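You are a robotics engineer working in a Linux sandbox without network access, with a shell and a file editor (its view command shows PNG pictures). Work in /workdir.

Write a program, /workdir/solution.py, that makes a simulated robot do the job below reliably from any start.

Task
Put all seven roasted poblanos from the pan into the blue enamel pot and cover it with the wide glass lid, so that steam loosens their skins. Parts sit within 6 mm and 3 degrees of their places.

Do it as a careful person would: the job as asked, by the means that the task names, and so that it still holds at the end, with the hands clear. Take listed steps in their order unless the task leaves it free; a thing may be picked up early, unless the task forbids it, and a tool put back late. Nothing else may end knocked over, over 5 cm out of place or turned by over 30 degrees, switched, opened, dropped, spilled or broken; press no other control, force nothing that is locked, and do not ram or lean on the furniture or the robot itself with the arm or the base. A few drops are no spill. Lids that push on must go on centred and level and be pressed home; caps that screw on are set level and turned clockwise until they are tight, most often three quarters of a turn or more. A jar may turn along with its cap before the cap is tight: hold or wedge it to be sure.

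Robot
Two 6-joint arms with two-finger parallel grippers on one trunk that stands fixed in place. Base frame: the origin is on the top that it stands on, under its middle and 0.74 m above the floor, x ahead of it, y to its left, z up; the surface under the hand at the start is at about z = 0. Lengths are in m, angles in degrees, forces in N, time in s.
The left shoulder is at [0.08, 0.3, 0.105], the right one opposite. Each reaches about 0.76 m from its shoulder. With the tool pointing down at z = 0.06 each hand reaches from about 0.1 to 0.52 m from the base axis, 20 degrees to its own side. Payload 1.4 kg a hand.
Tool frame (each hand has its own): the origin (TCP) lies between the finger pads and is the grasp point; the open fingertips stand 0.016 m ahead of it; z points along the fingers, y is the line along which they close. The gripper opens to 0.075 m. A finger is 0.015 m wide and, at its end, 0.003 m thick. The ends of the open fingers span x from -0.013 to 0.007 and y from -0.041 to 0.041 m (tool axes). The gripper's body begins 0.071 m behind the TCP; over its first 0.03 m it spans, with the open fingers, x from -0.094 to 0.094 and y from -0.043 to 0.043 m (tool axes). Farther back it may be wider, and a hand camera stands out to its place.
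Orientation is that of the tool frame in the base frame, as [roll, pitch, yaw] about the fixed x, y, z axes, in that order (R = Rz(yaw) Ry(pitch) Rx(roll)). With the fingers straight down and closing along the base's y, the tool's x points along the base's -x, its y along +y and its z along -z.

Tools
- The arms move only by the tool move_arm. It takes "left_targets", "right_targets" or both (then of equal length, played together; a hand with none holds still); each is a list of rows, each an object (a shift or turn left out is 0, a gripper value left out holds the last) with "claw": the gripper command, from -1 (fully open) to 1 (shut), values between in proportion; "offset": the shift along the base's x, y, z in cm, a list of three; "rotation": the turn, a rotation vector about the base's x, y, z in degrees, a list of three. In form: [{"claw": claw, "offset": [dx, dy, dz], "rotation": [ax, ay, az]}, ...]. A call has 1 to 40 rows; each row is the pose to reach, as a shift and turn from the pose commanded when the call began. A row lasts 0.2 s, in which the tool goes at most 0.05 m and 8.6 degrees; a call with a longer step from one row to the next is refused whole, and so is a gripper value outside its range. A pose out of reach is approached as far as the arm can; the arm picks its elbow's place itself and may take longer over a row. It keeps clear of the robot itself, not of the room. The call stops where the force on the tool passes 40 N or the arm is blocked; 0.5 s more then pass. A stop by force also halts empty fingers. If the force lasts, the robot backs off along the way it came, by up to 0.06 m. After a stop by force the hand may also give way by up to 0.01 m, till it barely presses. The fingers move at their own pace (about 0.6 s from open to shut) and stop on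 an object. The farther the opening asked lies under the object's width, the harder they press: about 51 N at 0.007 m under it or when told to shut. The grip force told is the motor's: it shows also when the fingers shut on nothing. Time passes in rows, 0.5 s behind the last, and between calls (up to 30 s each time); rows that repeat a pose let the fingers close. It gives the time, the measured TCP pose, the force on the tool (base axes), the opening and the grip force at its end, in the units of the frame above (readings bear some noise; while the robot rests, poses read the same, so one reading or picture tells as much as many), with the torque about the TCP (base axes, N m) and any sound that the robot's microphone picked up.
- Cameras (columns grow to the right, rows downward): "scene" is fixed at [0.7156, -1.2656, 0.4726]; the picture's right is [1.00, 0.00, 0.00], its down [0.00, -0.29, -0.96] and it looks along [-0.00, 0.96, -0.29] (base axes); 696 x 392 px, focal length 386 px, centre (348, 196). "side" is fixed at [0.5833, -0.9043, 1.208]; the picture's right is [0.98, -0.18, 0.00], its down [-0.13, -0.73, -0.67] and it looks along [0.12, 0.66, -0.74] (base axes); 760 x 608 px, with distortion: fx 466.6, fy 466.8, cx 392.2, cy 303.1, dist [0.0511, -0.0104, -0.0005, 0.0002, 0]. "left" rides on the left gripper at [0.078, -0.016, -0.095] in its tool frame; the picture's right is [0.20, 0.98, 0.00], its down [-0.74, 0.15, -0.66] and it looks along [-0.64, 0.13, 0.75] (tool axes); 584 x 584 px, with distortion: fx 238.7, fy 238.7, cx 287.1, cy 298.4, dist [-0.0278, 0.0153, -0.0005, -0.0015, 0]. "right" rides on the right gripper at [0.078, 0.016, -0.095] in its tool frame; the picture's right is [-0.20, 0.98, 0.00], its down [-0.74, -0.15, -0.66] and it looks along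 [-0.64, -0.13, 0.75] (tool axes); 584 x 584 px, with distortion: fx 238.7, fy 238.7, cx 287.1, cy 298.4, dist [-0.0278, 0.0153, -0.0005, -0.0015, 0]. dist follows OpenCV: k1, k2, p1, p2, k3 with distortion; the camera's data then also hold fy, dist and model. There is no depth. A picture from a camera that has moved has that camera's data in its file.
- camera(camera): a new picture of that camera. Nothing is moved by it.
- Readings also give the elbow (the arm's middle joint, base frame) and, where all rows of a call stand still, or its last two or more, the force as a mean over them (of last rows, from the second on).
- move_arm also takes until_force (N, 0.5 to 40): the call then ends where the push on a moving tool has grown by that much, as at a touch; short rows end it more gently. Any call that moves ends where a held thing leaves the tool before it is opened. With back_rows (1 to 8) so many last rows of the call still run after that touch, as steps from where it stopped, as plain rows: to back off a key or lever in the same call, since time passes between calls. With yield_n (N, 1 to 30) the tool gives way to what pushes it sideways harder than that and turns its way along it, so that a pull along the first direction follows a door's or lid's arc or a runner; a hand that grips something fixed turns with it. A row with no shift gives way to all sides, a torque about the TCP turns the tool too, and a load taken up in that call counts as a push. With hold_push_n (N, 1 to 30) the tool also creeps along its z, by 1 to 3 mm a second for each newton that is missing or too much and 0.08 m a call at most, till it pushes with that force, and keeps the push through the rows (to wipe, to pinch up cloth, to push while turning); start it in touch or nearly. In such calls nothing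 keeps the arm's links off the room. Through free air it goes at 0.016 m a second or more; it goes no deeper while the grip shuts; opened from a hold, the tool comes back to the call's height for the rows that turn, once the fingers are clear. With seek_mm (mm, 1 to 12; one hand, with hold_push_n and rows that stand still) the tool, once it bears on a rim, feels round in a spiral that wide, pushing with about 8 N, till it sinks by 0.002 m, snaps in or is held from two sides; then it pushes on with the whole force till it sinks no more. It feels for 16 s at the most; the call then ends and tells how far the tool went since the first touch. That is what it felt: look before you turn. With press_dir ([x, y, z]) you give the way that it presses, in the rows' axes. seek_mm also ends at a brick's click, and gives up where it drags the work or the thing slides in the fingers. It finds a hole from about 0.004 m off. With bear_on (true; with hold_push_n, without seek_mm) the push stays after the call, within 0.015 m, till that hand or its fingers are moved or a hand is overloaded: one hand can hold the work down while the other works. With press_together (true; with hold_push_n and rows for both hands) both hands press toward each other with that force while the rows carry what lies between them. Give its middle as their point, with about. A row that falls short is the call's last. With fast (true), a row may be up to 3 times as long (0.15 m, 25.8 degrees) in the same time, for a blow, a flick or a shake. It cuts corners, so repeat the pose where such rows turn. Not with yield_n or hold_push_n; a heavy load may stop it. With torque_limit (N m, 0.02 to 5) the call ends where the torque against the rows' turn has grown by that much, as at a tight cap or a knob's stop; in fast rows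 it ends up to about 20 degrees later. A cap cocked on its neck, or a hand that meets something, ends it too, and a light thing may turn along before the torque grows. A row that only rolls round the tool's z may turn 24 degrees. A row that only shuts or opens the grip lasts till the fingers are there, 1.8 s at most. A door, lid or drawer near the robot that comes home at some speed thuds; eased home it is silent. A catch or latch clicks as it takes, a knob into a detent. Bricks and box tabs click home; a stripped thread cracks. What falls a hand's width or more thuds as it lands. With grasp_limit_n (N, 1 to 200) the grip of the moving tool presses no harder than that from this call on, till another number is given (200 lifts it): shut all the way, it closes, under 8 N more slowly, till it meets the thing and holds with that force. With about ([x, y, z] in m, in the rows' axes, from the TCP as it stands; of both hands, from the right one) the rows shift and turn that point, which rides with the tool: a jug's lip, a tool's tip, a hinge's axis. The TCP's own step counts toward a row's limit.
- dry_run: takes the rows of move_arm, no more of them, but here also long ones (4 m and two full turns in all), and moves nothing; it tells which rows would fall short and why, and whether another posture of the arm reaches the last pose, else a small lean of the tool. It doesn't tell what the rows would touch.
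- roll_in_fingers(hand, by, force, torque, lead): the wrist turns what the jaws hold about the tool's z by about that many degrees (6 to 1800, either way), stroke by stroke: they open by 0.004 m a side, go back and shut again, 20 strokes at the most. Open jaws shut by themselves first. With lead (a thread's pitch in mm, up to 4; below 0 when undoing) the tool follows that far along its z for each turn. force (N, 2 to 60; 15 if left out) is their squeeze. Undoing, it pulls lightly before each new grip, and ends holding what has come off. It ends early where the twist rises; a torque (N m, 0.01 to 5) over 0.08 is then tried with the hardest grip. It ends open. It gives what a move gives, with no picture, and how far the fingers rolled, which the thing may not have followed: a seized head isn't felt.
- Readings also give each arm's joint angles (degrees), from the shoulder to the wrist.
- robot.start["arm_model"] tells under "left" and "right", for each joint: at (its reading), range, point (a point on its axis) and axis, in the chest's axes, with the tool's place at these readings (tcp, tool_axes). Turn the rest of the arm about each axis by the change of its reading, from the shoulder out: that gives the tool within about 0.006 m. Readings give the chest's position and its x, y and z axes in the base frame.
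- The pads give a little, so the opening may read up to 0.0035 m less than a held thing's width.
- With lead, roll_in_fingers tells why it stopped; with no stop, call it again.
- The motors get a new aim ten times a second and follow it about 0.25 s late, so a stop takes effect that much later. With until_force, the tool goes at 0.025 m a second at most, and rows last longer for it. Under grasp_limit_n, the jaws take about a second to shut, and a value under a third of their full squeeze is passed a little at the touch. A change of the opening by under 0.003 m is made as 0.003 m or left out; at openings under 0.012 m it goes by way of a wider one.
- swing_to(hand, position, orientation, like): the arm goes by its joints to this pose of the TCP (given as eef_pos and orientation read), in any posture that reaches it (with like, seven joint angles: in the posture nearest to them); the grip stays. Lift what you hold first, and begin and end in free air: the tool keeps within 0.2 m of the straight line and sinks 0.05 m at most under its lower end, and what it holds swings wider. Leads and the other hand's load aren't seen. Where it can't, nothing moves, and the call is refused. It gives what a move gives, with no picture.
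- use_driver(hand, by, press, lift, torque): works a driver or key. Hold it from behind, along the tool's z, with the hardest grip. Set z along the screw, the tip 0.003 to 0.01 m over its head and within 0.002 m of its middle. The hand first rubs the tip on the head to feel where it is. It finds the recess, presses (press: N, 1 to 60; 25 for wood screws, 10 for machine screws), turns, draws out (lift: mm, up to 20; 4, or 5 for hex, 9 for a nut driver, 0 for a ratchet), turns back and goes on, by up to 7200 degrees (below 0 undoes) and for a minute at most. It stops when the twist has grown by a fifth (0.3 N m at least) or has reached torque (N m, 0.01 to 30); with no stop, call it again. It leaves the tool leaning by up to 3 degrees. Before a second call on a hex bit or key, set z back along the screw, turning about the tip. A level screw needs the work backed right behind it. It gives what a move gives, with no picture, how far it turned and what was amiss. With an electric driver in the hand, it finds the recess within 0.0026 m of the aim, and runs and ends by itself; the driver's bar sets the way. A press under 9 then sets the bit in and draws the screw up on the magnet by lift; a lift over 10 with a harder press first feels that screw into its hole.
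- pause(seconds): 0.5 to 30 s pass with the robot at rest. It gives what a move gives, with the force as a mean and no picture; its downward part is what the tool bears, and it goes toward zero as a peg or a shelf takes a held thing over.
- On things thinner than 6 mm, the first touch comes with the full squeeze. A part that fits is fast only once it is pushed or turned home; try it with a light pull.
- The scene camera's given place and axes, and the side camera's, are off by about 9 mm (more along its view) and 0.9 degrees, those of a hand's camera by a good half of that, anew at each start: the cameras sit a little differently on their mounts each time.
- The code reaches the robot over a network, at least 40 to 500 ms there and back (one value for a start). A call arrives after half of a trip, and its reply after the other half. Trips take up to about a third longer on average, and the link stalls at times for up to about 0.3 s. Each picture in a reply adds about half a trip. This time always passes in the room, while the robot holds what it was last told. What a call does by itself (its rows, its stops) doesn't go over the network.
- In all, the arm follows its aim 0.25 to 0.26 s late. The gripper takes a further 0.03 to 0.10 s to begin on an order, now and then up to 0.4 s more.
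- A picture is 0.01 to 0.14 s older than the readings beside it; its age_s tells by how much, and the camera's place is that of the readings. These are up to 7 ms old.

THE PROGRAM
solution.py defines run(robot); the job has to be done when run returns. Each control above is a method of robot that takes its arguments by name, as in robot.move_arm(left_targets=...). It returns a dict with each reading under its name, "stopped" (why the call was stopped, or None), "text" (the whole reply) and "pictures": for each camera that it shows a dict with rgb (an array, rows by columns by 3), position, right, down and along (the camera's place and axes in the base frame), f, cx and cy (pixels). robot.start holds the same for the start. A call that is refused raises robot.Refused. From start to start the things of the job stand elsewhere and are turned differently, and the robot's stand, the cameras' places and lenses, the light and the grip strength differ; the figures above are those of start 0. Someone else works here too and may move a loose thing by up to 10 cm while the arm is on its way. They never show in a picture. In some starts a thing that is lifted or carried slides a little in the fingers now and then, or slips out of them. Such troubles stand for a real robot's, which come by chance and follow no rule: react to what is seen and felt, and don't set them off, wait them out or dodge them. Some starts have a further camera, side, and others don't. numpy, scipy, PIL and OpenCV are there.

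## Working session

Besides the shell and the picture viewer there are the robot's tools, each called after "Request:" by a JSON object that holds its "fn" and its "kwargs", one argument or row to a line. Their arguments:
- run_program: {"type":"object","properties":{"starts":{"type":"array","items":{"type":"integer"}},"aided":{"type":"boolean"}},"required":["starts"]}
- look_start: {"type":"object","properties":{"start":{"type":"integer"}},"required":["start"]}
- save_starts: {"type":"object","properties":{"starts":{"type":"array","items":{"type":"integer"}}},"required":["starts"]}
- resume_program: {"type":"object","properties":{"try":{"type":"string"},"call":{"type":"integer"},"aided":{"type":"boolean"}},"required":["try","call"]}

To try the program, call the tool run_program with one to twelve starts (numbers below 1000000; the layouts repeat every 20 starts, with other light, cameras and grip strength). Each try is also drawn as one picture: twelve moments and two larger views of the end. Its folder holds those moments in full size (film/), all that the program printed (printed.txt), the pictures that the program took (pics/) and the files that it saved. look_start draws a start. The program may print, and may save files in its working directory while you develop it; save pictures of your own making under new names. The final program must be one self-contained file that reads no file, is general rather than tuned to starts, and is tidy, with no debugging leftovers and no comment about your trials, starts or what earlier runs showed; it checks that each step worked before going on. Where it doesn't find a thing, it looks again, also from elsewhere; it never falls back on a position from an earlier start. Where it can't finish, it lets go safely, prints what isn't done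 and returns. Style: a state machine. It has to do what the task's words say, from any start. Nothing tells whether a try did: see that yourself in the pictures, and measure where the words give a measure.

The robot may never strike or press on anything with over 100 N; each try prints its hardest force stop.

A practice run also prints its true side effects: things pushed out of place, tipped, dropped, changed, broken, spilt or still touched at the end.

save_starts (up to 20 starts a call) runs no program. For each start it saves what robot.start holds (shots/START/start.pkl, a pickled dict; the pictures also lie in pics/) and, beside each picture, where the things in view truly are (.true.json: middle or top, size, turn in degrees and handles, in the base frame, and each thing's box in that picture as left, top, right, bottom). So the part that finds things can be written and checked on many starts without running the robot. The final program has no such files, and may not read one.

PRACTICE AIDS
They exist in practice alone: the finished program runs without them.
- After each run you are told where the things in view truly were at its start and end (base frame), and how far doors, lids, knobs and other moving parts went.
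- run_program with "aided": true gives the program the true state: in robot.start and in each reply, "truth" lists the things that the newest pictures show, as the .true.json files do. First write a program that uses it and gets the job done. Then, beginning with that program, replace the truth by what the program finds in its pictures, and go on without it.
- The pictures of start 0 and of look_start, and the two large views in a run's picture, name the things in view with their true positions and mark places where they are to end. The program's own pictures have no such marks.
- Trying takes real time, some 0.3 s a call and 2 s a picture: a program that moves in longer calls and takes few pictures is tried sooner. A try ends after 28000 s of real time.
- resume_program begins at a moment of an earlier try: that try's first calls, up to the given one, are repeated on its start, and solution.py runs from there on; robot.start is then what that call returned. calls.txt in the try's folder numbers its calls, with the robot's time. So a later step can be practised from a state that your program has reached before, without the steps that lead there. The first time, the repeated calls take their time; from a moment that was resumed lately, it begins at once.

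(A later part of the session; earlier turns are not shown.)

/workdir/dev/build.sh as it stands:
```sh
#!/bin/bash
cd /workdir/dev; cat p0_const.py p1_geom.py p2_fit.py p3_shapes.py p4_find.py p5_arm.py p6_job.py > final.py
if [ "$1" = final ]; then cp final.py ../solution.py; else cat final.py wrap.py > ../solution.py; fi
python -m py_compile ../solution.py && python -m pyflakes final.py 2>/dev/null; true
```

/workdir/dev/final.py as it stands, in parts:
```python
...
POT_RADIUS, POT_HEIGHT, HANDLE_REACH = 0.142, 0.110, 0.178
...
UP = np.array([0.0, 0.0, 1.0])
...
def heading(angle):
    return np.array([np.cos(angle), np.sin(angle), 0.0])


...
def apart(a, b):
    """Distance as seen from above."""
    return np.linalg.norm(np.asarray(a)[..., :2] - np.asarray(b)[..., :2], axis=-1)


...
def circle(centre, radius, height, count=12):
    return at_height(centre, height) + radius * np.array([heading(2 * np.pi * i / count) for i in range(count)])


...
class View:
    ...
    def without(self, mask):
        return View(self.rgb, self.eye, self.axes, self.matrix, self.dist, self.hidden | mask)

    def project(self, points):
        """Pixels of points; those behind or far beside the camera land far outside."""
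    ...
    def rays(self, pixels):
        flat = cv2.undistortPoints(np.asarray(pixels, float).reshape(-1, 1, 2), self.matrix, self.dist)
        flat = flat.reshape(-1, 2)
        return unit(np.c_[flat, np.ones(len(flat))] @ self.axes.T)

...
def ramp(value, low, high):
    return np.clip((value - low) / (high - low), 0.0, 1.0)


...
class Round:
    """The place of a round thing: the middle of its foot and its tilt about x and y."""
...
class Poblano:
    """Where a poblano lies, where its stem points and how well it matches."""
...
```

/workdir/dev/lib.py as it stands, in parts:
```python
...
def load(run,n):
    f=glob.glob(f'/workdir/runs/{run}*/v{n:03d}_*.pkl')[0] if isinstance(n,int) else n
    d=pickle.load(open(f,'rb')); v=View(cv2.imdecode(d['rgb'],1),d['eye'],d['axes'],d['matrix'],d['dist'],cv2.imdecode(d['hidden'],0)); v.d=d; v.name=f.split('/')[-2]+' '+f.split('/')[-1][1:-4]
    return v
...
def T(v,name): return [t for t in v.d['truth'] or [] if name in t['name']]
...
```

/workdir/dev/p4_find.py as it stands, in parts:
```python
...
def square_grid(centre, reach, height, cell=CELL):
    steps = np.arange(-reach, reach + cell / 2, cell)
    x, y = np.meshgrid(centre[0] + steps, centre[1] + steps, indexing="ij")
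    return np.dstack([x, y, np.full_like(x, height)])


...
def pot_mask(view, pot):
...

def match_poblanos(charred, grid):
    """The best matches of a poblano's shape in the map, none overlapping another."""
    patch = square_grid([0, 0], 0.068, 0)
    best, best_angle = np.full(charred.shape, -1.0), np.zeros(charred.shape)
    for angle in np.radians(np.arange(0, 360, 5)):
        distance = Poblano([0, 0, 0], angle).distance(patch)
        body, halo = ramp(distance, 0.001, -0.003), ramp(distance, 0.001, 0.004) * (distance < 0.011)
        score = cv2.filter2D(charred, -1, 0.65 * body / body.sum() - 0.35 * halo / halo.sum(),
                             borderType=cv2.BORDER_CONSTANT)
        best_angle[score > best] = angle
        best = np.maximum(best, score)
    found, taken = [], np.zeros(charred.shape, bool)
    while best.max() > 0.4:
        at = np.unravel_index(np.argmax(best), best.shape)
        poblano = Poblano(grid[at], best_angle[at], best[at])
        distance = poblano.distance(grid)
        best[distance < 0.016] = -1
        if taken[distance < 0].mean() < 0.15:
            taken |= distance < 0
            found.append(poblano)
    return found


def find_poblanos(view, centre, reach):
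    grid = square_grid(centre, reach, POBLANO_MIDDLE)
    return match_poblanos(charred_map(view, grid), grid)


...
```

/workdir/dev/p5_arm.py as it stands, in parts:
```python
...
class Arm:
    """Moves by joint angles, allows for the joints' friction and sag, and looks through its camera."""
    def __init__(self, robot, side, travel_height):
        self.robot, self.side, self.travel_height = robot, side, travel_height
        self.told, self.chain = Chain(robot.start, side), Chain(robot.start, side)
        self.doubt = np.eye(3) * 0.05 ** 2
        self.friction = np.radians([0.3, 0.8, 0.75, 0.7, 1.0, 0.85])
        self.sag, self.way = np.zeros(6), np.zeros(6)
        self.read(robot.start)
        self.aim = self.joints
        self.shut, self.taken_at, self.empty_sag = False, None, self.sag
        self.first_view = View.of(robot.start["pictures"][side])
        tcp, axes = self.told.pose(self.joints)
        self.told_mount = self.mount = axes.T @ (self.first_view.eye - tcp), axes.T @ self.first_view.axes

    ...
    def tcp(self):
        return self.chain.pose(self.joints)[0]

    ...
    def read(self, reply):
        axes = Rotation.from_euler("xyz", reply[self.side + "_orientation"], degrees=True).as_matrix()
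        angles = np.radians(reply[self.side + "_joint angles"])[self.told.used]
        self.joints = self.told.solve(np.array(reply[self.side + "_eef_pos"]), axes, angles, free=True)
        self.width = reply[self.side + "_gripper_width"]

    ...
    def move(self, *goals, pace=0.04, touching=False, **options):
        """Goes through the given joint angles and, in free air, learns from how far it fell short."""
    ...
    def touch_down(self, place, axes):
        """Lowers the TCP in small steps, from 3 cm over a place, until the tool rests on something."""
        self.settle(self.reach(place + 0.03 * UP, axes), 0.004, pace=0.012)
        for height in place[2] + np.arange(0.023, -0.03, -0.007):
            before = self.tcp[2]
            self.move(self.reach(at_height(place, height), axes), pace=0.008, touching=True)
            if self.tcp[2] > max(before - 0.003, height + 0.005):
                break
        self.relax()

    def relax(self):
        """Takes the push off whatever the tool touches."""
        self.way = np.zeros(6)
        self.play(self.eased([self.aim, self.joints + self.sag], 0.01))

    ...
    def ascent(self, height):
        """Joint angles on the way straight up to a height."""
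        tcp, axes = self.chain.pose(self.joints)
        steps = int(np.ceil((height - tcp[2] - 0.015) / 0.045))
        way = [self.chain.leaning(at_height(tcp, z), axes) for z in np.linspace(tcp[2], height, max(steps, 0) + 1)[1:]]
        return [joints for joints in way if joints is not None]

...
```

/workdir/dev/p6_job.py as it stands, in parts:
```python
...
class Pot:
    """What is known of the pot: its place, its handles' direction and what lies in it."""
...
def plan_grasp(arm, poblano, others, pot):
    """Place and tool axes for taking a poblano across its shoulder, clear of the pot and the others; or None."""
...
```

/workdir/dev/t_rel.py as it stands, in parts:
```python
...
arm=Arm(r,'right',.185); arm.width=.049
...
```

```bash
cd /workdir/dev; cat p6_job.py; cat wrap.py
```

```text
# ---------------------------------------------------------------- planning round the pot

class Pot:
    """What is known of the pot: its place, its handles' direction and what lies in it."""

    def __init__(self, centre):
        self.centre, self.handles, self.contents = centre, None, None

    def clearance(self, points):
        """The least distance of points from the pot and its handles."""
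        offset = points - self.centre
        at_handle = True if self.handles is None else np.abs(offset @ heading(self.handles + np.pi / 2)) < 0.06
        beside = apart(offset, [0, 0]) - np.where(at_handle, HANDLE_REACH, POT_RADIUS)
        above = offset[..., 2] - POT_HEIGHT
        return np.where(above > 0, np.hypot(np.maximum(beside, 0), above), beside).min(-1)

    @staticmethod
    def lowest(place, hull):
        """How low a body may go into the pot at a place (from its middle) and keep off its wall and floor."""
        over_wall = apart(place + hull, [0, 0]) > POT_RADIUS - 0.015
        return (np.where(over_wall, POT_HEIGHT + 0.01, 0.01) - hull[:, 2]).max()


def plan_grasp(arm, poblano, others, pot):
    """Place and tool axes for taking a poblano across its shoulder, clear of the pot and the others; or None."""
    hull = gripper_hull(OPEN_WIDTH)
    options = []
    for yaw, along, across in product((poblano.angle, poblano.angle + np.pi),
                                      np.radians([0, -12, 12, -24, 24, -34, 34]), np.radians([0, -10, 10, -20, 20])):
        axes = leant(leant(fingers_down(yaw), along, yaw), across, yaw + np.pi / 2)
        for aside in (0.0, -0.005, 0.005, -0.009, 0.009):
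            place = poblano.centre + 0.003 * heading(poblano.angle) + aside * heading(yaw + np.pi / 2)
            points = place + hull @ axes.T
            room = pot.clearance(points)
            low = points[points[:, 2] < POBLANO_TOP + 0.005]
            crowding = sum(max(0, 0.004 - other.distance(low).min()) for other in others)
            if room > 0.006:
                cost = abs(along) + 3 * abs(across) + 30 * abs(aside) + 40 * max(0, 0.022 - room) + 80 * crowding
                options.append((cost, place, axes))
    least, plan = np.inf, None
    for cost, place, axes in sorted(options, key=lambda option: option[0]):
        if cost >= least:
            break
        joints = arm.chain.solve(place, axes)
        if joints is not None:
            cost += 0.02 * abs(joints[5]) + 0.05 * abs(joints[5] - arm.joints[5]) + 2 * max(0, abs(joints[5]) - 1.85)
            if cost < least:
                least, plan = cost, (place, axes)
    return plan


def plan_release(arm, pot, held):
    """Joint angles down into the pot: to a free spot if there is one, near the wall, and as low as is safe."""
    every = np.s_[1::5, 1::5]
    places, patch = square_grid([0, 0], POT_RADIUS, 0)[every].reshape(-1, 3), square_grid([0, 0], 0.068, 0)
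    hull = np.r_[gripper_hull(arm.width + 0.016), circle([0, 0], 1, 0) * [0.058, 0.026, 0]]
    bearing, outward = arm.chain.bearing(pot.centre), np.linspace(-0.1, 0.1, 9)
    leans = [arm.lean_needed(pot.centre + step * heading(bearing) + 0.06 * UP) for step in outward]
    leans = np.take(leans, np.searchsorted(outward, places @ heading(bearing)), mode="clip")
    spots = []
    for yaw in bearing + np.radians(np.arange(-100, 101, 20)):
        fingers = (np.abs(patch @ heading(yaw)) < 0.018) & (np.abs(patch @ heading(yaw + np.pi / 2)) < 0.04)
        footprint = ((Poblano([0, 0, 0], yaw + held).distance(patch) < 0.004) | fingers).astype(np.float32)
        overlap = cv2.filter2D(np.maximum(pot.contents, 0), -1, footprint / footprint.sum(),
                               borderType=cv2.BORDER_CONSTANT)[every].ravel()
        costs = 20 * overlap - 22 * apart(places, [0, 0]) + 0.1 * abs(yaw - facing(arm.axes))
        for place, lean, cost, free in zip(places, leans, costs, overlap < 0.02):
            height = max(0.028 if free else 0.064, pot.lowest(place, hull @ leant(fingers_down(yaw), lean, bearing).T))
            if height < 0.09:
                spots.append((cost, height, place, yaw))
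    least, way = np.inf, None
    for cost, height, place, yaw in sorted(spots, key=lambda spot: spot[0] + 50 * spot[1])[:40]:
        if cost + 50 * height >= least:
            break
        joints = []
        for z in (POBLANO_TRAVEL, 0.15, height + 0.03, height + 0.02, height + 0.01, height):
            step = arm.chain.leaning(pot.centre + at_height(place, z), fingers_down(yaw))
            if step is None or z < pot.lowest(place, hull @ arm.chain.pose(step)[1].T) - 0.002:
                break
            joints.append(step)
            if cost + 50 * z < least:
                least, way = cost + 50 * z, list(joints)
    return way


def tilt_of(normal):
    axis = np.cross(UP, normal)
    return (unit(axis) * np.arctan2(np.linalg.norm(axis), normal[2]))[:2]


def is_seated(lid):
    return apart(lid.centre, [0, 0]) < 0.0052 and lid.centre[2] < SEAT_HEIGHT + 0.0035 and lid.slant < 0.026


# ---------------------------------------------------------------- the job

class Job:
    """A state machine: each state does one step, checks it and names the next state."""

    POBLANO_AREAS = [(0.39, -0.28), (0.42, -0.14), (0.26, -0.3), (0.36, -0.42), (0.22, -0.1), (0.5, -0.3)]
    POT_AREAS = [(0.33, 0.05), (0.33, -0.1), (0.3, 0.2), (0.45, 0.0), (0.22, 0.0)]
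    LID_AREAS = [(0.4, 0.41), (0.35, 0.28), (0.3, 0.5), (0.45, 0.2), (0.3, 0.1)]
    WIDE, CLOSE = 0.14, 0.07
    MOST_VISITS = {"survey": 80, "approach": 60, "recover": 20, "watch_pot": 12, "find_lid": 12, "recover_lid": 8}

    def __init__(self, robot):
        self.robot = robot
        self.left, self.right = Arm(robot, "left", LID_TRAVEL), Arm(robot, "right", POBLANO_TRAVEL)
        self.visits = Counter()
        self.pot = self.pot_seen = None
        self.taken_from, self.areas, self.searches = [], [], 0
        self.waiting, self.target, self.plan = [], None, None
        self.lid = self.lid_place = self.lid_in_hand = self.lid_seen = None
        self.delivered, self.covering, self.covered = 0, False, False

    def run(self):
        state = "raise_hands"
        while state:
            self.visits[state] += 1
            if self.visits[state] > self.MOST_VISITS.get(state, 40):
                state = self.give_up(f"too many tries to {state.replace('_', ' ')}")
                break
            try:
                state = getattr(self, state)()
            except (Trouble, self.robot.Refused):
                state = "recover_lid" if self.covering else "recover"

    def give_up(self, reason):
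        for arm in (self.right, self.left):
            for _ in range(3):
                try:
                    if arm.holds():
                        arm.put_back()
                    arm.travel()
                    break
                except (Trouble, self.robot.Refused):
                    continue
        print(f"Not done, because {reason}: {self.delivered} of {POBLANOS} poblanos are known to be in the pot, "
              f"and it is {'' if self.covered else 'not '}covered.")

    # ------------------------------------------------------------ getting ready

    def raise_hands(self):
        for arm in (self.left, self.right):
            arm.move(*arm.ascent(0.23), pace=0.03, claw=-1)
        self.left.move(self.lid_viewpoint(self.LID_AREAS[0]))
        self.left.calibrate()
        self.right.move(self.pot_viewpoint(self.POT_AREAS[0]))
        self.right.calibrate()
        return "find_pot"

    def pot_viewpoint(self, place):
        eye = at_height(place, 0.34) - 0.16 * heading(self.right.chain.bearing(place))
        return self.right.viewpoint(circle(place, 0.18, POT_HEIGHT), eye, 0.18)

    def find_pot(self):
        for place in ([self.pot.centre] if self.pot else []) + self.POT_AREAS:
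            self.right.travel(self.pot_viewpoint(place))
            if self.note_pot():
                return "watch_pot" if self.covering else "carry" if self.right.holds() else "approach"
        return self.give_up("the pot was not found")

    def note_pot(self):
        """Looks at the pot with the right camera. Tells whether it is there."""
        view = self.right.look()
        seen = find_pot(view, self.pot.centre if self.pot else None)
        if seen is None:
            return False
        self.pot = self.pot or Pot(seen.centre)
        handles = handle_direction(view, seen)
        if handles is not None:
            self.pot.handles = handles
        if not self.right.holds():
            self.pot.contents = pot_contents(view, seen)
        self.pot.centre = self.right.level_by(seen).centre
        return True

    # ------------------------------------------------------------ the poblanos

    def poblanos_near(self, place, reach):
        view = self.right.look()
        view = view.without(pot_mask(view, Round([*self.pot.centre, 0, 0])))
        return [poblano for poblano in find_poblanos(view, place, reach)
                if apart(poblano.centre, self.pot.centre) > POT_RADIUS]

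    def survey(self):
        """Looks for poblanos outside the pot: where they are likely, and everywhere while some are missing."""
        if not self.areas:
            self.searches += 1
            if self.searches > (1 if self.delivered >= POBLANOS else 3):
                self.covering = True
                return "watch_pot"
            if self.taken_from:
                pan = np.mean(self.taken_from, axis=0)
                self.areas += [(pan, self.WIDE), (self.pot.centre + 0.2 * unit(pan - self.pot.centre), self.WIDE)]
            if self.delivered < POBLANOS:
                self.areas += [(place, self.WIDE) for place in self.POBLANO_AREAS]
        place, radius = self.areas.pop(0)
        eye = at_height(place, 0.26 + 0.6 * radius)
        self.right.travel(self.right.viewpoint(circle(place, radius, POBLANO_MIDDLE), eye, 0.21))
        found = self.poblanos_near(place, radius + 0.14)
        self.waiting = [poblano for poblano in found if poblano.match > 0.72]
        if not self.waiting and radius == self.WIDE:
            self.areas[:0] = [(poblano.centre, self.CLOSE) for poblano in found[:2] if poblano.match > 0.55]
        return "approach" if self.waiting else "survey"

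    def approach(self):
        """Comes down over the next poblano in two stages, looking again at each."""
        arm = self.right
        if not self.waiting:
            return "survey"
        target = max(self.waiting, key=lambda poblano: poblano.match)
        self.waiting.remove(target)
        plan, distance = plan_grasp(arm, target, self.waiting, self.pot), 0.085
        for _ in range(7):
            if plan is None:
                return "approach"
            place, axes = plan
            above = place - distance * axes[:, 2]
            hover = arm.reach(above, axes)
            if apart(above, arm.tcp) > 0.09 or abs(hover[5] - arm.joints[5]) > 0.6:
                arm.travel(arm.reach(at_height(above, POBLANO_TRAVEL - 0.015), axes), hover)
            else:
                arm.move(hover, pace=0.02)
            others = self.poblanos_near(target.centre, 0.16)
            clear = [poblano for poblano in others if poblano.match > 0.66]
            if not clear:
                return "survey"
            target = min(clear, key=lambda poblano: apart(poblano.centre, target.centre))
            others.remove(target)
            self.waiting = [poblano for poblano in self.waiting if apart(poblano.centre, target.centre) > 0.035]
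            plan = plan_grasp(arm, target, others, self.pot)
            if plan is not None:
                shift, twist = apart(plan[0], place), np.linalg.norm(turn_between(axes, plan[1]))
                if distance < 0.05 and shift < 0.012 and twist < 0.3:
                    self.target, self.plan = target, plan
                    return "grasp"
                distance = 0.047 if shift < 0.03 and twist < 0.5 else 0.085
        return "approach"

    def grasp(self):
        """Puts the fingertips lightly down on both sides of the poblano and shuts them gently on its widest part."""
        arm, (place, axes) = self.right, self.plan
        height = PAN_FLOOR - (gripper_hull(OPEN_WIDTH) @ axes[2]).min()
        for shift in (0.0, 0.008):
            arm.touch_down(at_height(place, height) + shift * heading(self.target.angle), axes)
            error = arm.tcp[2] - height
            if error > 0.015:
                return "recover"
            arm.chain.rise -= 0.8 * error
            if abs(error) > 0.006:
                arm.move(*arm.ascent(0.1), pace=0.025)
                self.waiting.append(Poblano(self.target.centre, self.target.angle, 1.0))
                return "approach"
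            arm.grip(GENTLE_GRIP)
            if shift or not 0.037 < arm.width < 0.047:
                break
            arm.set_fingers(OPEN_WIDTH)
        self.taken_from.append(place)
        return "carry" if arm.holds() else "recover"

    def over_pot(self):
        arm = self.right
        bearing = arm.chain.bearing(self.pot.centre)
        roll = np.clip(wrapped(facing(arm.axes) - bearing), -1.6, 1.6)
        return arm.reach(self.pot.centre - 0.045 * heading(bearing) + POBLANO_TRAVEL * UP, fingers_down(bearing + roll))

    def carry(self):
        expected = self.pot.centre
        self.right.travel(self.over_pot(), pace=0.028)
        if not self.right.holds():
            return "recover"
        if not self.note_pot():
            return "find_pot"
        return "release" if apart(expected, self.pot.centre) < 0.04 else "carry"

    def release(self):
        arm = self.right
        way = plan_release(arm, self.pot, wrapped(self.target.angle - facing(self.plan[1])))
        if way is None:
            return self.give_up("no place in the pot is within reach")
        arm.move(*way, pace=0.025)
        if not arm.holds():
            return "recover"
        arm.set_fingers(arm.width + 0.016, GENTLE_GRIP)
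        self.delivered += 1
        self.areas, self.searches = [], 0
        arm.move(*way[-2::-1], pace=0.03)
        return "inspect_pot"

    def inspect_pot(self):
        self.right.travel(self.over_pot(), claw=-1, grasp_limit_n=FIRM_GRIP)
        return "approach" if self.note_pot() else "find_pot"

    def recover(self):
        """After a stop, a missed grip or a slip: carries on if the poblano is still held, else looks for it."""
        arm = self.right
        if arm.shut:
            arm.grip(GENTLE_GRIP)
            if arm.holds():
                return "carry"
            if apart(arm.tcp, self.pot.centre) < POT_RADIUS - 0.05:
                self.delivered += 1
            arm.set_fingers(0.05)
        self.waiting, self.areas, self.searches = [], [(arm.tcp, self.WIDE)], 0
        arm.travel()
        arm.set_fingers(OPEN_WIDTH)
        return "find_pot"

    # ------------------------------------------------------------ the lid

    def watch_pot(self):
        """Brings the right camera to where it sees the pot's foot, its rim and the space above."""
        centre = self.pot.centre
        points = np.r_[circle(centre, LID_RADIUS, 0.15), circle(centre, POT_RADIUS, 0)]
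        self.right.travel(self.right.viewpoint(points, at_height(centre, 0.33) - 0.32 * heading(1.4), 0.22))
        self.pot_seen = find_pot(self.right.look(), centre)
        if self.pot_seen is None:
            return "find_pot"
        self.pot.centre = self.pot_seen.centre
        if apart(centre, self.pot.centre) > 0.04:
            return "watch_pot"
        return "seat_lid" if self.left.holds() else "find_lid"

    def lid_viewpoint(self, place):
        eye = at_height(place, 0.33) - 0.22 * heading(self.left.chain.bearing(place))
        return self.left.viewpoint(circle(place, 0.2, 0.04), eye, 0.19)

    def find_lid(self):
        for place in ([self.lid.centre] if self.lid else []) + self.LID_AREAS + [self.pot.centre]:
            self.left.travel(self.lid_viewpoint(place))
            lid = find_lid(self.left.look(), place, self.pot.centre)
            if lid:
                on_table = lid.slant < 0.14 and lid.centre[2] < 0.03
                self.lid = self.left.level_by(lid) if on_table else lid
                if on_table or self.lid_place is None:
                    self.lid_place = self.lid.centre
                return "take_lid"
        return self.give_up("the lid was not found")

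    def lid_grip_axes(self):
        """Tool axes, for a level lid, with just the lean that lets the hand lift it and carry it over the pot."""
        places = [at_height(place, LID_TRAVEL) for place in (self.lid.centre, self.lid_place, self.pot.centre)]
        lean = max(self.left.lean_needed(place) for place in places)
        bearing = self.left.chain.bearing(self.lid.centre)
        return leant(fingers_down(bearing), max(lean + 0.06, 0.3), bearing)

    def take_lid(self):
        """Brings the fingers round the knob in three stages, looking again at each, and shuts them."""
        arm, upright, distance = self.left, self.lid_grip_axes(), 0.1
        for _ in range(9):
            axes, knob = self.lid.tilt @ upright, self.lid.at(KNOB_HEIGHT + 0.002)
            arm.move(arm.reach(knob - distance * axes[:, 2], axes), pace=0.04 if distance > 0.05 else 0.012)
            lid = fit_lid(arm.look(), self.lid.values)
            if lid is None:
                return "find_lid"
            self.lid, seen = lid, lid.at(KNOB_HEIGHT + 0.002)
            if distance == 0 and np.linalg.norm(seen - arm.tcp) < 0.004:
                arm.grip(FIRM_GRIP)
                self.lid_in_hand = arm.axes.T @ (lid.at(KNOB_HEIGHT) - arm.tcp), arm.axes.T @ lid.tilt
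                return "lift_lid" if arm.holds() else "recover_lid"
            if np.linalg.norm(seen - knob) < 0.015:
                distance = 0.04 if distance > 0.05 else 0
            else:
                distance = 0.1
        return "find_lid"

    def held_lid(self):
        """Where the lid should be by the left arm's readings."""
        normal = self.left.axes @ self.lid_in_hand[1][:, 2]
        return Round([*(self.left.tcp + self.left.axes @ self.lid_in_hand[0] - KNOB_HEIGHT * normal),
                      *tilt_of(normal)])

    def lid_over(self, place):
        """Joints that hold the lid level over a place, higher than the pot."""
        arm = self.left
        axes = self.held_lid().tilt.T @ arm.axes
        axes = turn((arm.chain.bearing(place) - facing(axes)) * UP) @ axes
        return arm.reach(at_height(place, LID_TRAVEL) - axes @ self.lid_in_hand[0], axes)

    def lift_lid(self):
        """Lifts the lid and holds it beside the pot."""
        arm = self.left
        arm.move(*arm.ascent(min(arm.tcp[2] + 0.04, LID_TRAVEL)), pace=0.012)
        arm.settle(self.lid_over(self.held_lid().centre), 0.008, pace=0.02)
        if apart(self.held_lid().centre, self.lid_place) > 0.03:
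            arm.move(self.lid_over(self.lid_place), pace=0.02)
        return "watch_pot" if arm.holds() else "recover_lid"

    def lid_on_pot(self, guess, knob=False):
        """The lid as the right camera sees it, relative to the pot; or None."""
        view = self.right.look()
        pot, lid = refit_pot_wall(view, self.pot_seen), fit_lid(view, guess, knob)
        if pot is None or lid is None:
            return None
        self.pot_seen, self.lid_seen = pot, lid
        return Round([*((lid.centre - pot.centre) @ pot.tilt), *tilt_of(lid.tilt[:, 2] @ pot.tilt)])

    def seat_lid(self):
        """Carries the lid over the pot, centres and levels it by sight and lowers it until it is home."""
        arm, views_apart = self.left, np.zeros(5)
        arm.move(self.lid_over(self.pot.centre), pace=0.02)
        for _ in range(14):
            held = self.held_lid()
            lid = self.lid_on_pot(held.values + views_apart)
            if lid is None or not arm.holds():
                break
            if is_seated(lid):
                return "let_go_of_lid"
            views_apart = self.lid_seen.values - held.values
            off, edge = apart(lid.centre, [0, 0]), lid.centre[2] - LID_RADIUS * lid.slant
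            if off < 0.002 and lid.slant < 0.03 or edge < POT_HEIGHT + 0.001 and off < 0.007:
                height = SEAT_HEIGHT - 0.01
            else:
                height = POT_HEIGHT + (0.012 if off < 0.03 and lid.slant < 0.1 else 0.03)
            goal = held.centre + lid.tilt.T @ (arm.tcp - held.centre) + height * UP - lid.centre
            arm.move(arm.reach(goal, lid.tilt.T @ arm.axes), pace=0.008, touching=height < POT_HEIGHT)
        return "recover_lid"

    def let_go_of_lid(self):
        self.lid = self.held_lid()
        self.left.let_go()
        self.left.travel(self.lid_viewpoint(self.LID_AREAS[0]))
        return "check_cover"

    def check_cover(self):
        lid = self.lid_on_pot(self.lid_seen.values, knob=True)
        if lid is None or not is_seated(lid):
            return "find_lid"
        self.covered = True
        return None if self.delivered >= POBLANOS else self.give_up("no further poblano was found")

    def recover_lid(self):
        """After a stop or a slip: carries on while the lid is held, takes it anew if that did not help."""
        arm = self.left
        if arm.shut:
            arm.grip(FIRM_GRIP)
            if arm.holds() and self.visits["recover_lid"] % 2:
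                return "lift_lid"
            if arm.holds():
                arm.put_back()
            else:
                self.lid = self.held_lid()
                arm.let_go()
        return "find_lid" if self.pot_seen else "watch_pot"


def run(robot):
    Job(robot).run()


# ======== development logging ========
import pickle, traceback, time
np.set_printoptions(precision=4, suppress=True, linewidth=200)
_LOG = open('dev.log', 'w'); _N = [0]; _ST = ['']; _CALL = [0]; _TRUTH = [None]
def _l(*a): print(*a, file=_LOG, flush=True)
_look = Arm.look
def _look2(self):
    v = _look(self); _N[0] += 1
    d = dict(rgb=cv2.imencode('.png', v.rgb)[1], eye=v.eye, axes=v.axes, matrix=v.matrix, dist=v.dist, hidden=cv2.imencode('.png', v.hidden)[1], tcp=self.tcp, tool=self.axes, width=self.width, side=self.side, truth=_TRUTH[0], mount=self.mount, pot=None if _JOB.pot is None else _JOB.pot.centre)
    pickle.dump(d, open('v%03d_%s.pkl' % (_N[0], _ST[0]), 'wb')); _l('   look', _N[0], self.side)
    return v
Arm.look = _look2
_move = Arm.move
def _move2(self, *goals, **kw):
    if not goals: return
    ok = True
    try: _move(self, *goals, **kw)
    except Trouble as e: ok = e
    g = self.chain.pose(goals[-1])
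    _l('   move', self.side[0], 'ok' if ok is True else 'STOP', 'goal', g[0].round(3), 'err', ((self.tcp - g[0]) * 1000).round(1), 'lean %.0f roll %.0f' % (np.degrees(np.arccos(-g[1][2, 2])), np.degrees(goals[-1][5])), 'w', self.width, 'F', _F.get(self.side), 'call', _CALL[0])
    if ok is not True: raise ok
Arm.move = _move2
def _spy(name, show):
    f = globals()[name]
    def g(*a, **k):
        r = f(*a, **k); _l('     ', name, None if r is None else show(r)); return r
    globals()[name] = g
_rs = lambda r: (r.values.round(4), round(float(r.support), 2))
for _n in ('find_pot', 'fit_lid', 'refit_pot_wall'): _spy(_n, _rs)
_spy('handle_direction', lambda a: round(np.degrees(a)))
_spy('find_poblanos', lambda F: ' '.join('(%.3f %.3f %.0f m%.2f)' % (*p.centre[:2], np.degrees(p.angle), p.match) for p in F))
_lop = Job.lid_on_pot
def _lop2(self, *a, **k):
    r = _lop(self, *a, **k); _l('      REL', None if r is None else ((r.centre * 1000).round(1), np.degrees(r.values[3:]).round(1)), [(t['centre'], t['tilt']) for t in _TRUTH[0] or [] if 'lid' in t['name'] or 'pot' in t['name']]); return r
Job.lid_on_pot = _lop2
_F = {}
class _Robot:
    def __init__(s, r): s.r = r; s.start = r.start; s.Refused = r.Refused
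    def __getattr__(s, n):
        def f(**k):
            _CALL[0] += 1; rep = getattr(s.r, n)(**k)
            if rep.get('truth') is not None and n == 'camera': _TRUTH[0] = rep['truth']
            for h in ('left', 'right'):
                if h + '_ft_force' in rep: _F[h] = rep[h + '_ft_force']
            if 'right_grip_force' in rep: _F['rg'] = rep['right_grip_force']
            if rep.get('stopped'): _l('   STOPPED', rep['stopped'], 'call', _CALL[0]); print('stop:', _ST[0], rep['stopped'][11:52])
            for line in rep.get('text', '').split('\n'):
                if 'sound' in line or 'heard' in line: _l('   SOUND', line)
            if 'clock' in rep: _F['t'] = rep['clock']
            return rep
        return f
def _state(name):
    f = getattr(Job, name)
    def g(self):
        _ST[0] = name; _l('STATE', name, 't', _F.get('t'), 'call', _CALL[0], 'skewR', np.degrees(self.right.chain.skew).round(1), round(self.right.chain.rise, 4), 'w', self.right.width, 'gf', _F.get('rg'), 'in', self.delivered)
        try: return f(self)
        except Exception as e: _l('   EXC', repr(e)[:150]); raise
    setattr(Job, name, g)
for _n in ('raise_hands find_pot survey approach grasp carry release inspect_pot recover watch_pot find_lid take_lid lift_lid seat_lid let_go_of_lid recover_lid check_cover pull_clear').split():
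    if hasattr(Job, _n): _state(_n)
def run(robot):
    global _JOB
    _JOB = Job(_Robot(robot))
    try: _JOB.run()
    except Exception: traceback.print_exc(file=_LOG); print(traceback.format_exc()[-600:])
    print({k: v for k, v in _JOB.visits.items() if k in ('survey', 'approach', 'recover', 'find_pot', 'find_lid', 'take_lid', 'recover_lid', 'seat_lid', 'pull_clear')}, 'in', _JOB.delivered, 'covered', _JOB.covered, 't', _F.get('t'))
    _LOG.flush()
```

```bash
cd /workdir; ls; ls runs 2>/dev/null | tail -30; cat dev/summ.py dev/lib.py dev/t_sv.py dev/sv.py; for d in $(ls -d */010_* 2>/dev/null); do echo -n "$d "; grep '^STATE' $d/dev.log | awk '{for(i=1;i<=NF;i++) if($i=="w"){print $(i-1); break}}' | uniq | tr '\n' ' '; echo; done
```

```text
__pycache__
dev
pics
runs
shots
solution.py
start0
005_start12
005_start17
005_start3
005_start4
005_start9
006_start3
007_start0
007_start1
007_start2
007_start6
007_start7
007_start8
008_start0
008_start1
009_start1
009_start11
009_start13
009_start7
010_start24
010_start25
010_start29
010_start30
010_start32
010_start34
010_start35
010_start36
010_start37
010_start38
010_start39
010_start43
import re,glob,sys
for run in sorted(glob.glob('/workdir/runs/'+sys.argv[1]+'*')):
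    L=open(run+'/dev.log').read().split('\n'); out=[]; st=''; first=False
    for i,l in enumerate(L):
        if l.startswith('STATE'):
            w=l.split(); prev=st; st=w[1]; first=True
            rise=float(re.search(r'\] (\S+) w',l).group(1))
            if st=='carry' and prev=='grasp': out.append('G%.0f/%s(r%+.0f)'%(float(w[w.index('w')+1])*1e4,w[w.index('gf')+1],rise*1e3))
            elif prev=='grasp': out.append('regrasp(r%+.0f)'%(rise*1e3))
            if st in('survey',): out.append('s')
            if st in('recover','recover_lid','find_pot','watch_pot','find_lid','take_lid','seat_lid','check_cover','pull_clear'): out.append(st)
        elif l.strip().startswith('move') and st=='release' and first:
            first=False; g=re.search(r'goal \[(.*?)\]',l).group(1).split(); out.append('z%.0f'%(float(g[2])*1e3))
        elif 'STOPPED' in l: out.append('<<'+l[22:75]+'>>')
        elif 'SOUND' in l: out.append('('+l.split(':')[-1].strip()+')')
        elif 'EXC' in l and 'stopped in' not in l: out.append(l.strip())
        elif 'REL' in l: out.append('R' if 'None' not in l[:16] else 'Rnone')
        if st=='grasp' and 'move' in l:
            f=[float(x) for x in re.search(r'F \[(.*?)\]',l).group(1).split(',')]
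            if f[2]>13: out.append('F%.0f!'%f[2])
    print(run.split('/')[-1],' '.join(out))
import pickle,time,glob,os,sys
exec(open('/workdir/dev/final.py').read())
np.set_printoptions(precision=4,suppress=True,linewidth=200)
def load(run,n):
    f=glob.glob(f'/workdir/runs/{run}*/v{n:03d}_*.pkl')[0] if isinstance(n,int) else n
    d=pickle.load(open(f,'rb')); v=View(cv2.imdecode(d['rgb'],1),d['eye'],d['axes'],d['matrix'],d['dist'],cv2.imdecode(d['hidden'],0)); v.d=d; v.name=f.split('/')[-2]+' '+f.split('/')[-1][1:-4]
    return v
def views(run,state=''): return [load(run,f) for f in sorted(glob.glob(f'/workdir/runs/{run}*/v*_{state}*.pkl'))]
def T(v,name): return [t for t in v.d['truth'] or [] if name in t['name']]
def pic(v,s=.8,rows=400,mask=True):
    im=v.rgb[:rows,:,::-1].copy()
    if mask: cv2.drawContours(im,cv2.findContours(v.hidden[:rows].copy(),cv2.RETR_LIST,cv2.CHAIN_APPROX_NONE)[0],-1,(255,0,255),1)
    im=cv2.resize(im,None,fx=s,fy=s,interpolation=cv2.INTER_AREA if s<1 else cv2.INTER_CUBIC); cv2.putText(im,v.name,(3,13),0,.45,(0,255,255),1); return im
def dots(im,px,s=.8,col=(0,0,255)):
    for u in px:
        if abs(u).max()<2000: cv2.circle(im,(int(((u[0]+.5)*s-.5)*16),int(((u[1]+.5)*s-.5)*16)),12,col,-1,cv2.LINE_AA,4)
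    return im
def sheet(ims,n,name='v'):
    ims=list(ims)
    while len(ims)%n: ims.append(ims[0]*0)
    cv2.imwrite(f'/workdir/dev/{name}.png',np.vstack([np.hstack(ims[i:i+n]) for i in range(0,len(ims),n)]))
exec(open('/workdir/dev/lib.py').read())
ims=[];maps=[]
for a in sys.argv[1:]:
    r,ns=a.split(':')
    for n in ns.split(','):
        v=load(r,int(n)); c=v.eye+v.rays([[292,170]])[0]*(v.eye[2]-.02)/-v.rays([[292,170]])[0][2]
        v2=v.without(pot_mask(v,Round([*v.d['pot'],0,0])))
        g=square_grid(c,.26,POBLANO_MIDDLE); m=charred_map(v2,g); F=match_poblanos(m,g)
        im=pic(v); mp=cv2.cvtColor(((m[::-1,::-1]+1)*127).astype(np.uint8),cv2.COLOR_GRAY2BGR); mp=cv2.resize(mp,(im.shape[1],im.shape[1]))
        for p in F:
            u=v.project(p.centre[None])[0]*.8; cv2.putText(im,'%.2f'%p.match,(int(u[0]),int(u[1])),0,.4,(0,0,255),1)
        ims.append(np.vstack([im,mp]))
sheet(ims,min(4,len(ims)))
exec(open('/workdir/dev/lib.py').read())
# sv.py run:n,n,n run:n ... 
ims=[]
for a in sys.argv[1:]:
    r,ns=a.split(':'); ims+=[pic(load(r,int(n))) for n in ns.split(',')]
sheet(ims,min(4,len(ims)))
runs/010_start24 0.0 -0.003 -0.0027 -0.0031 -0.0015 -0.0031 -0.0017 -0.0032 
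runs/010_start25 0.0 -0.001 -0.0015 -0.0014 -0.001 -0.0012 -0.0008 -0.001 
runs/010_start29 0.0 -0.0002 -0.0009 -0.0011 -0.0016 0.0004 -0.0005 0.0007 
runs/010_start30 0.0 0.001 0.002 0.0021 0.0005 0.0011 0.0015 0.0016 
runs/010_start32 0.0 -0.0005 -0.0 0.0012 -0.0001 0.0016 -0.0001 0.0009 
runs/010_start34 0.0 -0.003 -0.0018 -0.002 -0.0021 -0.0022 -0.0025 -0.0017 -0.0023 
runs/010_start35 0.0 -0.0002 -0.0001 -0.0003 -0.0005 -0.0001 -0.0074 -0.0014 -0.0001 -0.0 
runs/010_start36 0.0 -0.0001 -0.0004 -0.0012 -0.0004 -0.0001 -0.0012 -0.0002 
runs/010_start37 0.0 -0.0019 -0.0035 -0.0021 -0.0016 -0.009 -0.0034 -0.0022 -0.0028 -0.0039 
runs/010_start38 0.0 0.001 0.0015 0.0009 0.0001 0.0003 -0.0001 0.0025 
runs/010_start39 0.0 -0.0015 -0.0012 -0.0011 -0.0018 -0.002 -0.003 
runs/010_start43 0.0 0.0005 0.0003 -0.0004 -0.0022 -0.0024 -0.0007 -0.0021 
```

```bash
cd /workdir/dev; python - <<'E'
import re
def sub(f,a,b):
    s=open(f).read(); assert s.count(a)==1,(f,a,s.count(a)); open(f,'w').write(s.replace(a,b))
sub('p5_arm.py','''        self.sag, self.way = np.zeros(6), np.zeros(6)
''','''        self.sag, self.way, self.rises = np.zeros(6), np.zeros(6), [0.0]
''')
sub('p5_arm.py','''np.arange(0.023, -0.03, -0.007):''','''np.arange(0.024, -0.025, -0.005):''')
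sub('p5_arm.py','''max(before - 0.003, height + 0.005)''','''max(before - 0.002, height + 0.004)''')
sub('p5_arm.py','''    def relax(self):''','''    def rests_at(self, height):
        """Corrects the arm's model by the known height at which the TCP rests."""
        self.rises.append(self.chain.rise + height - self.tcp[2])
        self.chain.rise = np.median(self.rises)

    def relax(self):''')
sub('p6_job.py','''            error = arm.tcp[2] - height
            if error > 0.015:
                return "recover"
            arm.chain.rise -= 0.8 * error
            if abs(error) > 0.006:
                arm.move(*arm.ascent(0.1), pace=0.025)
                self.waiting.append(Poblano(self.target.centre, self.target.angle, 1.0))
                return "approach"
            arm.grip''','''            if arm.tcp[2] > height + 0.015:
                return "recover"
            arm.rests_at(height)
            arm.grip''')
sub('p6_job.py','POT_RADIUS - 0.015\n','POT_RADIUS - 0.019\n')
E
cat regr.py t_rel.py; python regr.py 010_start35 all | head -40
```

```text
import re,glob,sys
for run in sorted(glob.glob('/workdir/runs/'+sys.argv[1]+'*')):
    L=open(run+'/dev.log').read().split('STATE ')
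    for a,b in zip(L,L[1:]):
        if a.startswith('grasp') and (not b.startswith('carry') or len(sys.argv)>2):
            o=[]
            for l in a.split('\n'):
                m=re.search(r'goal \[(.*?)\] err \[(.*?)\].*F \[(.*?)\]',l)
                if m: g=[float(x) for x in m.group(1).split()]; o.append('%.0f%+.1f/F%.0f'%(g[2]*1e3,float(m.group(2).split()[2]),float(m.group(3).split(',')[2])))
            print(run.split('/')[-1],g[:2],' '.join(o),'->',b.split()[0])
exec(open('/workdir/dev/lib.py').read())
class R: pass
r=R(); r.start=pickle.load(open('/workdir/shots/7/start.pkl','rb'))
arm=Arm(r,'right',.185); arm.width=.049
ims=[]
for c in [(.4,.13),(.35,.08),(.35,-.02),(.26,.05)]:
  for held in (0,np.pi):
    pot=Pot(np.array([*c,0.])); g=square_grid([0,0],POT_RADIUS,0); pot.contents=-np.ones(g.shape[:2],np.float32); o=[]
    for k in range(7):
        t=time.time(); way=plan_release(arm,pot,held); dt=time.time()-t
        p,a=arm.chain.pose(way[-1]); arm.joints=way[0]
        m=Poblano(p-pot.centre,facing(a)+held).distance(g)<0.002; ov=(pot.contents[m]>0).mean(); pot.contents[m]=1
        o.append('z%.0f ov%.2f %.1fs'%(p[2]*1e3,ov,dt))
    print(c,' | '.join(o)); im=((pot.contents+1)*100).astype(np.uint8); im[apart(g,[0,0])>POT_RADIUS]=255; ims.append(im)
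sheet(ims,8)
010_start35 [0.284, -0.309] 50-0.5/F3 43-0.6/F3 36-0.1/F2 29+0.1/F3 22-0.4/F2 15+4.9/F8 8+11.6/F15 -> carry
010_start35 [0.332, -0.203] 50+0.7/F2 43-0.4/F2 36+0.7/F2 29-0.1/F2 22-0.0/F2 15+4.5/F8 8+11.2/F13 -> carry
010_start35 [0.365, -0.345] 50-0.0/F2 43+0.3/F2 36+0.6/F2 29+0.6/F2 22+0.7/F2 15+4.7/F6 8+11.3/F13 -> carry
010_start35 [0.449, -0.317] 50+3.3/F0 43-2.4/F2 36-1.9/F3 29-1.4/F2 22-0.6/F2 15+4.6/F6 8+11.2/F11 -> carry
010_start35 [0.409, -0.179] 50+0.9/F2 43+0.3/F2 36+0.4/F2 29+0.2/F2 22+0.2/F2 15+4.1/F5 8+10.6/F10 -> carry
010_start35 [0.247, -0.212] 50-1.5/F3 43-0.4/F3 36-0.6/F2 29-0.2/F4 22+6.6/F10 100+0.5/F-3 -> approach
010_start35 [0.249, -0.216] 50-1.2/F2 43+0.8/F2 36+0.5/F2 29-0.2/F2 22+0.2/F1 15+0.7/F2 8+4.2/F7 1+10.7/F14 100-0.2/F-2 -> approach
010_start35 [0.247, -0.211] 50+0.0/F2 43-0.6/F2 36+0.5/F2 29-0.4/F2 22+0.4/F2 15+3.3/F7 8+9.8/F13 -> carry
010_start35 [0.486, -0.215] 50+0.6/F2 43-1.1/F2 36+0.1/F2 29+0.2/F2 22+0.3/F2 15+4.2/F6 8+10.8/F11 -> carry
```

```bash
cd /workdir/dev; python - <<'E'
def sub(f,a,b):
    s=open(f).read(); assert s.count(a)==1,(f,a,s.count(a)); open(f,'w').write(s.replace(a,b))
s=open('p4_find.py').read()
a=s.index('def match_poblanos'); b=s.index('def find_poblanos')
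new='''def template(distance, open_ground=1.0):
    """Weights for a charred body with bare ground round it."""
    body = ramp(distance, 0.001, -0.003)
    halo = ramp(distance, 0.001, 0.004) * (distance < 0.011) * open_ground
    return 0.65 * body / body.sum() - 0.35 * halo / max(halo.sum(), 1.0)


def match_poblanos(charred, grid):
    """The best matches of a poblano's shape in the map, none overlapping another."""
    patch = square_grid([0, 0], 0.068, 0)
    best, best_angle = np.full(charred.shape, -1.0), np.zeros(charred.shape)
    for angle in np.radians(np.arange(0, 360, 5)):
        score = cv2.filter2D(charred, -1, template(Poblano([0, 0, 0], angle).distance(patch)),
                             borderType=cv2.BORDER_CONSTANT)
        best_angle[score > best] = angle
        best = np.maximum(best, score)
    found, taken, neighbours = [], np.zeros(charred.shape, bool), np.zeros(charred.shape, bool)
    while best.max() > 0.4:
        at = np.unravel_index(np.argmax(best), best.shape)
        poblano = Poblano(grid[at], best_angle[at], best[at])
        distance = poblano.distance(grid)
        best[distance < 0.016] = -1
        if taken[distance < 0].mean() < 0.15:
            taken |= distance < 0
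            neighbours |= (distance < 0.002) & (poblano.match > 0.55)
            found.append(poblano)
    for poblano in found:
        if poblano.match > 0.55:
            poblano.match = max(poblano.match, (template(poblano.distance(grid), ~neighbours) * charred).sum())
    return found


'''
open('p4_find.py','w').write(s[:a]+new+s[b:])
E
./build.sh
cat > t_m.py <<'E'
exec(open('/workdir/dev/lib.py').read())
from multiprocessing import Pool
def one(f):
    v=load('',f)
    if v.d['pot'] is None or not v.d['truth']: return []
    r=v.rays([[292,170]])[0]; c=v.eye+r*(v.eye[2]-.02)/-r[2]
    v2=v.without(pot_mask(v,Round([*v.d['pot'],0,0])))
    F=[p for p in find_poblanos(v2,c,.28 if 'survey' in f else .16) if apart(p.centre,v.d['pot'])>POT_RADIUS]
    P=[t['centre'] for t in T(v,'poblano') if t['centre'][2]<.06]
    out=[]
    for p in F:
        d=min([apart(p.centre,q) for q in P]+[9]); u=v.project(p.centre[None])[0]
        out.append((v.name,float(p.match),float(d),u.round().tolist()))
    return out
fs=sorted(glob.glob('/workdir/runs/'+sys.argv[1]+'*/v*_survey.pkl')+glob.glob('/workdir/runs/'+sys.argv[1]+'*/v*_approach.pkl'))
with Pool(8) as p: R=sum(p.map(one,fs),[])
pickle.dump(R,open('/tmp/m.pkl','wb'))
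fl=sorted([r for r in R if r[2]>.035],key=lambda r:-r[1]); print('false',len(fl)); [print(r) for r in fl[:10]]
tr=np.array([r[1] for r in R if r[2]<=.035 and 'survey' in r[0]]); print('true survey',len(tr),np.percentile(tr,[0,1,5,10,25,50]))
E
nproc; time python t_m.py 010
```

```text
2
false 12
('010_start24 005_approach', 0.719241455865118, 0.03520162086543994, [432.0, 271.0])
('010_start29 005_approach', 0.5414061546325684, 0.04565461138961261, [422.0, 288.0])
('010_start35 011_approach', 0.5217050909996033, 0.037635970799308346, [349.0, 303.0])
('010_start37 024_approach', 0.48997071385383606, 0.0980956096727781, [321.0, 322.0])
('010_start37 025_approach', 0.4888841509819031, 0.09531055455334927, [317.0, 350.0])
('010_start29 005_approach', 0.46853455901145935, 0.05293258164393086, [344.0, 300.0])
('010_start37 029_approach', 0.46477586030960083, 0.09271559838414356, [321.0, 346.0])
('010_start34 014_approach', 0.45933687686920166, 0.035586815714105755, [328.0, 346.0])
('010_start37 013_approach', 0.4501597285270691, 0.03811206118369177, [256.0, 350.0])
('010_start36 017_approach', 0.44355475902557373, 0.035227978424142464, [360.0, 325.0])
true survey 103 [0.4235 0.4535 0.6405 0.7699 0.8306 0.8927]
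real	0m22.086s
user	0m42.461s
sys	0m0.998s
```

```bash
cd /workdir/dev; cat > t_cov.py <<'E'
exec(open('/workdir/dev/lib.py').read())
class R: pass
r=R(); r.start=pickle.load(open('/workdir/shots/7/start.pkl','rb'))
arm=Arm(r,'right',.185)
pot=Pot(np.array([float(sys.argv[1]),float(sys.argv[2]),0.])); pot.handles=np.radians(float(sys.argv[3]))
for az in (-150,-120,-90,-60,-30):
  print('azimuth',az)
  for rel in (0,30,60,90,120,150,180):
    o=[]
    p0=Poblano([0,0,.02],np.radians(az+rel))
    # distance at which it touches the wall
    ring=circle(pot.centre,POT_RADIUS,0,360)
    d=.14
    while True:
        p=Poblano(pot.centre+d*heading(np.radians(az))+.02*UP,np.radians(az+rel))
        if p.distance(ring).min()>0.002 and apart(p.centre+.055*heading(p.angle),pot.centre)>POT_RADIUS: break
        d+=.001
    for gap in (0,.01,.02,.03,.04,.06):
        p=Poblano(pot.centre+(d+gap)*heading(np.radians(az))+.02*UP,np.radians(az+rel))
        pl=plan_grasp(arm,p,[],pot)
        if pl is None: o.append('   ---   ')
        else:
            z=pl[1][:,2]; o.append('%+3.0f/%+3.0f/%1.0f'%(np.degrees(np.arcsin(z@heading(p.angle))),np.degrees(np.arcsin(z@heading(p.angle+np.pi/2))),abs((pl[0]-p.centre)@heading(p.angle+np.pi/2))*1e3))
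    print('  rel %3d'%rel,' | '.join(o))
E
time python t_cov.py .33 .05 0; python - <<'E'
import json,glob
for i in range(20):
    T=json.load(open(glob.glob(f'/workdir/shots/{i}/pics/*scene*.true.json')[0]))
    T=T if isinstance(T,list) else T.get('things',T)
    print(i,[(t['name'][:6],[round(x,2) for x in t['centre'][:2]],round(t.get('yaw',0))) for t in T if 'pot' in t['name'] or t['name'].startswith('pan')])
E
```

```text
azimuth -150
  rel   0 -34/ +0/5 | -34/ +0/0 | -34/ +0/0 | -34/ +0/0 | -24/ +0/0 | -24/ +0/0
  rel  30 -34/ +0/9 | -34/ +0/0 | -34/ +0/0 | -34/ +0/0 | -24/ +0/0 | -12/ +0/0
  rel  60    ---    |    ---    | -34/ +8/9 | -34/ +8/9 | -34/ +8/0 | -24/ +0/5
  rel  90    ---    |    ---    | -34/ +8/9 | -34/ +8/9 | -24/ -0/9 | -34/ -0/0
  rel 120    ---    |    ---    |  -0/+10/9 |  -0/+10/9 |  +0/ +0/9 |  +0/ +0/0
  rel 150    ---    | +24/ +9/9 | +34/ -0/9 | +34/ -0/0 | +34/ -0/0 | +24/ -0/0
  rel 180 +34/+16/9 | +34/ +0/0 | +34/ +0/0 | +34/ +0/0 | +34/ +0/0 | +24/ +0/0
azimuth -120
  rel   0 -34/ +0/0 | -24/ +0/0 | -24/ +0/0 | -24/ +0/0 | -12/ +0/0 |  +0/ +0/0
  rel  30 -34/ -0/0 | -34/ -0/0 | -34/ +0/0 | -34/ +0/0 | -24/ +0/0 | -12/ +0/0
  rel  60    ---    |    ---    | -34/ -0/9 | -34/ -0/5 | -34/ -0/0 |  +0/ +0/5
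  rel  90    ---    |    ---    |  +0/+20/9 |  +0/+10/9 |  +0/ +0/9 |  +0/ +0/0
  rel 120    ---    | +34/ -0/9 | +34/ -0/0 | +34/ -0/0 | +34/ -0/0 |  +0/ +0/9
  rel 150 +34/+16/0 | +34/ +8/0 | +34/ +0/0 | +34/ +0/0 | +34/ +0/0 | +24/ +0/0
  rel 180 +34/ +0/0 | +34/ +0/0 | +24/ +0/0 | +24/ +0/0 | +24/ +0/0 |  +0/ +0/0
azimuth -90
  rel   0 -34/ +0/0 | -24/ +0/0 | -24/ +0/0 | -24/ +0/0 | -12/ +0/0 |  +0/ +0/0
  rel  30 -34/ -0/0 | -34/ -0/0 | -34/ -0/0 | -34/ -0/0 | -24/ -0/0 | -12/ -0/0
  rel  60    ---    |    ---    | -34/ +0/9 | -34/ +0/5 | -34/ +0/0 |  +0/ +0/5
  rel  90    ---    |    ---    |  +0/+20/9 |  +0/+10/9 |  +0/ +0/9 |  +0/ +0/0
  rel 120    ---    | +24/+18/9 | +34/ +8/9 | +34/ +8/9 | +34/ +0/9 |  +0/ +0/9
  rel 150 +34/+16/0 | +34/ +8/0 | +34/ +0/0 | +34/ +0/0 | +34/ +0/0 | +24/ +0/0
  rel 180 +34/ +0/0 | +34/ +0/0 | +24/ +0/0 | +24/ +0/0 | +24/ +0/0 |  +0/ +0/0
azimuth -60
  rel   0 -34/ -0/0 | -24/ -0/0 | -24/ -0/0 | -24/ -0/0 | -12/ -0/0 |  +0/ +0/0
  rel  30 -24/ +9/0 | -24/ +9/0 | -24/ +9/0 | -24/ +9/0 | -24/ +9/0 | -12/ -0/0
  rel  60    ---    |    ---    | -12/+10/9 | -12/+10/9 | -12/+10/5 |  +0/ +0/5
  rel  90    ---    |    ---    |  +0/+20/9 |  +0/+10/9 |  +0/ +0/9 |  +0/ +0/0
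  rel 120    ---    | +24/+18/9 | +34/ +8/9 | +34/ +8/9 | +34/ +0/9 |  +0/ +0/9
  rel 150 +34/ -0/0 | +34/ -0/0 | +34/ -0/0 | +34/ +0/0 | +34/ +0/0 | +24/ +0/0
  rel 180 +34/ -0/0 | +34/ -0/0 | +24/ -0/0 | +24/ -0/0 | +24/ -0/0 |  +0/ +0/0
azimuth -30
  rel   0    ---    |    ---    |    ---    |    ---    |    ---    |  +0/+20/5
  rel  30    ---    |    ---    |    ---    |    ---    |    ---    | +12/+20/9
  rel  60    ---    |    ---    |    ---    | +24/+18/9 | +24/ +9/9 | +24/ +0/9
  rel  90    ---    |    ---    |    ---    | +34/+16/9 | +34/ +8/9 | +34/ +0/9
  rel 120    ---    | +34/ -0/9 | +34/ -0/9 | +34/ -0/0 | +34/ -0/0 | +34/ +0/0
  rel 150 +34/ -8/0 | +34/ -8/0 | +34/ -8/0 | +34/ -8/0 | +34/ -8/0 | +24/ -9/0
  rel 180    ---    |    ---    |    ---    |    ---    |    ---    |  +0/-20/0
0 [('blue e', [0.35, -0.02], 166)]
1 [('blue e', [0.4, 0.13], 165)]
2 [('blue e', [0.35, -0.02], 165)]
3 [('blue e', [0.29, 0.09], 180)]
4 [('blue e', [0.34, 0.08], 168)]
5 [('blue e', [0.35, 0.08], 165)]
6 [('blue e', [0.35, 0.08], 165)]
7 [('blue e', [0.4, 0.13], 165)]
8 [('blue e', [0.35, 0.08], 165)]
9 [('blue e', [0.4, -0.02], 165)]
10 [('blue e', [0.26, 0.04], 6)]
11 [('blue e', [0.4, 0.08], 165)]
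12 [('blue e', [0.34, 0.08], 169)]
13 [('blue e', [0.36, -0.02], 174)]
14 [('blue e', [0.35, 0.08], 165)]
15 [('blue e', [0.3, 0.09], 171)]
16 [('blue e', [0.26, -0.01], 175)]
17 [('blue e', [0.4, 0.13], 165)]
18 [('blue e', [0.38, 0.14], 168)]
19 [('blue e', [0.39, 0.13], -174)]
real	0m4.607s
user	0m4.753s
sys	0m0.044s
```

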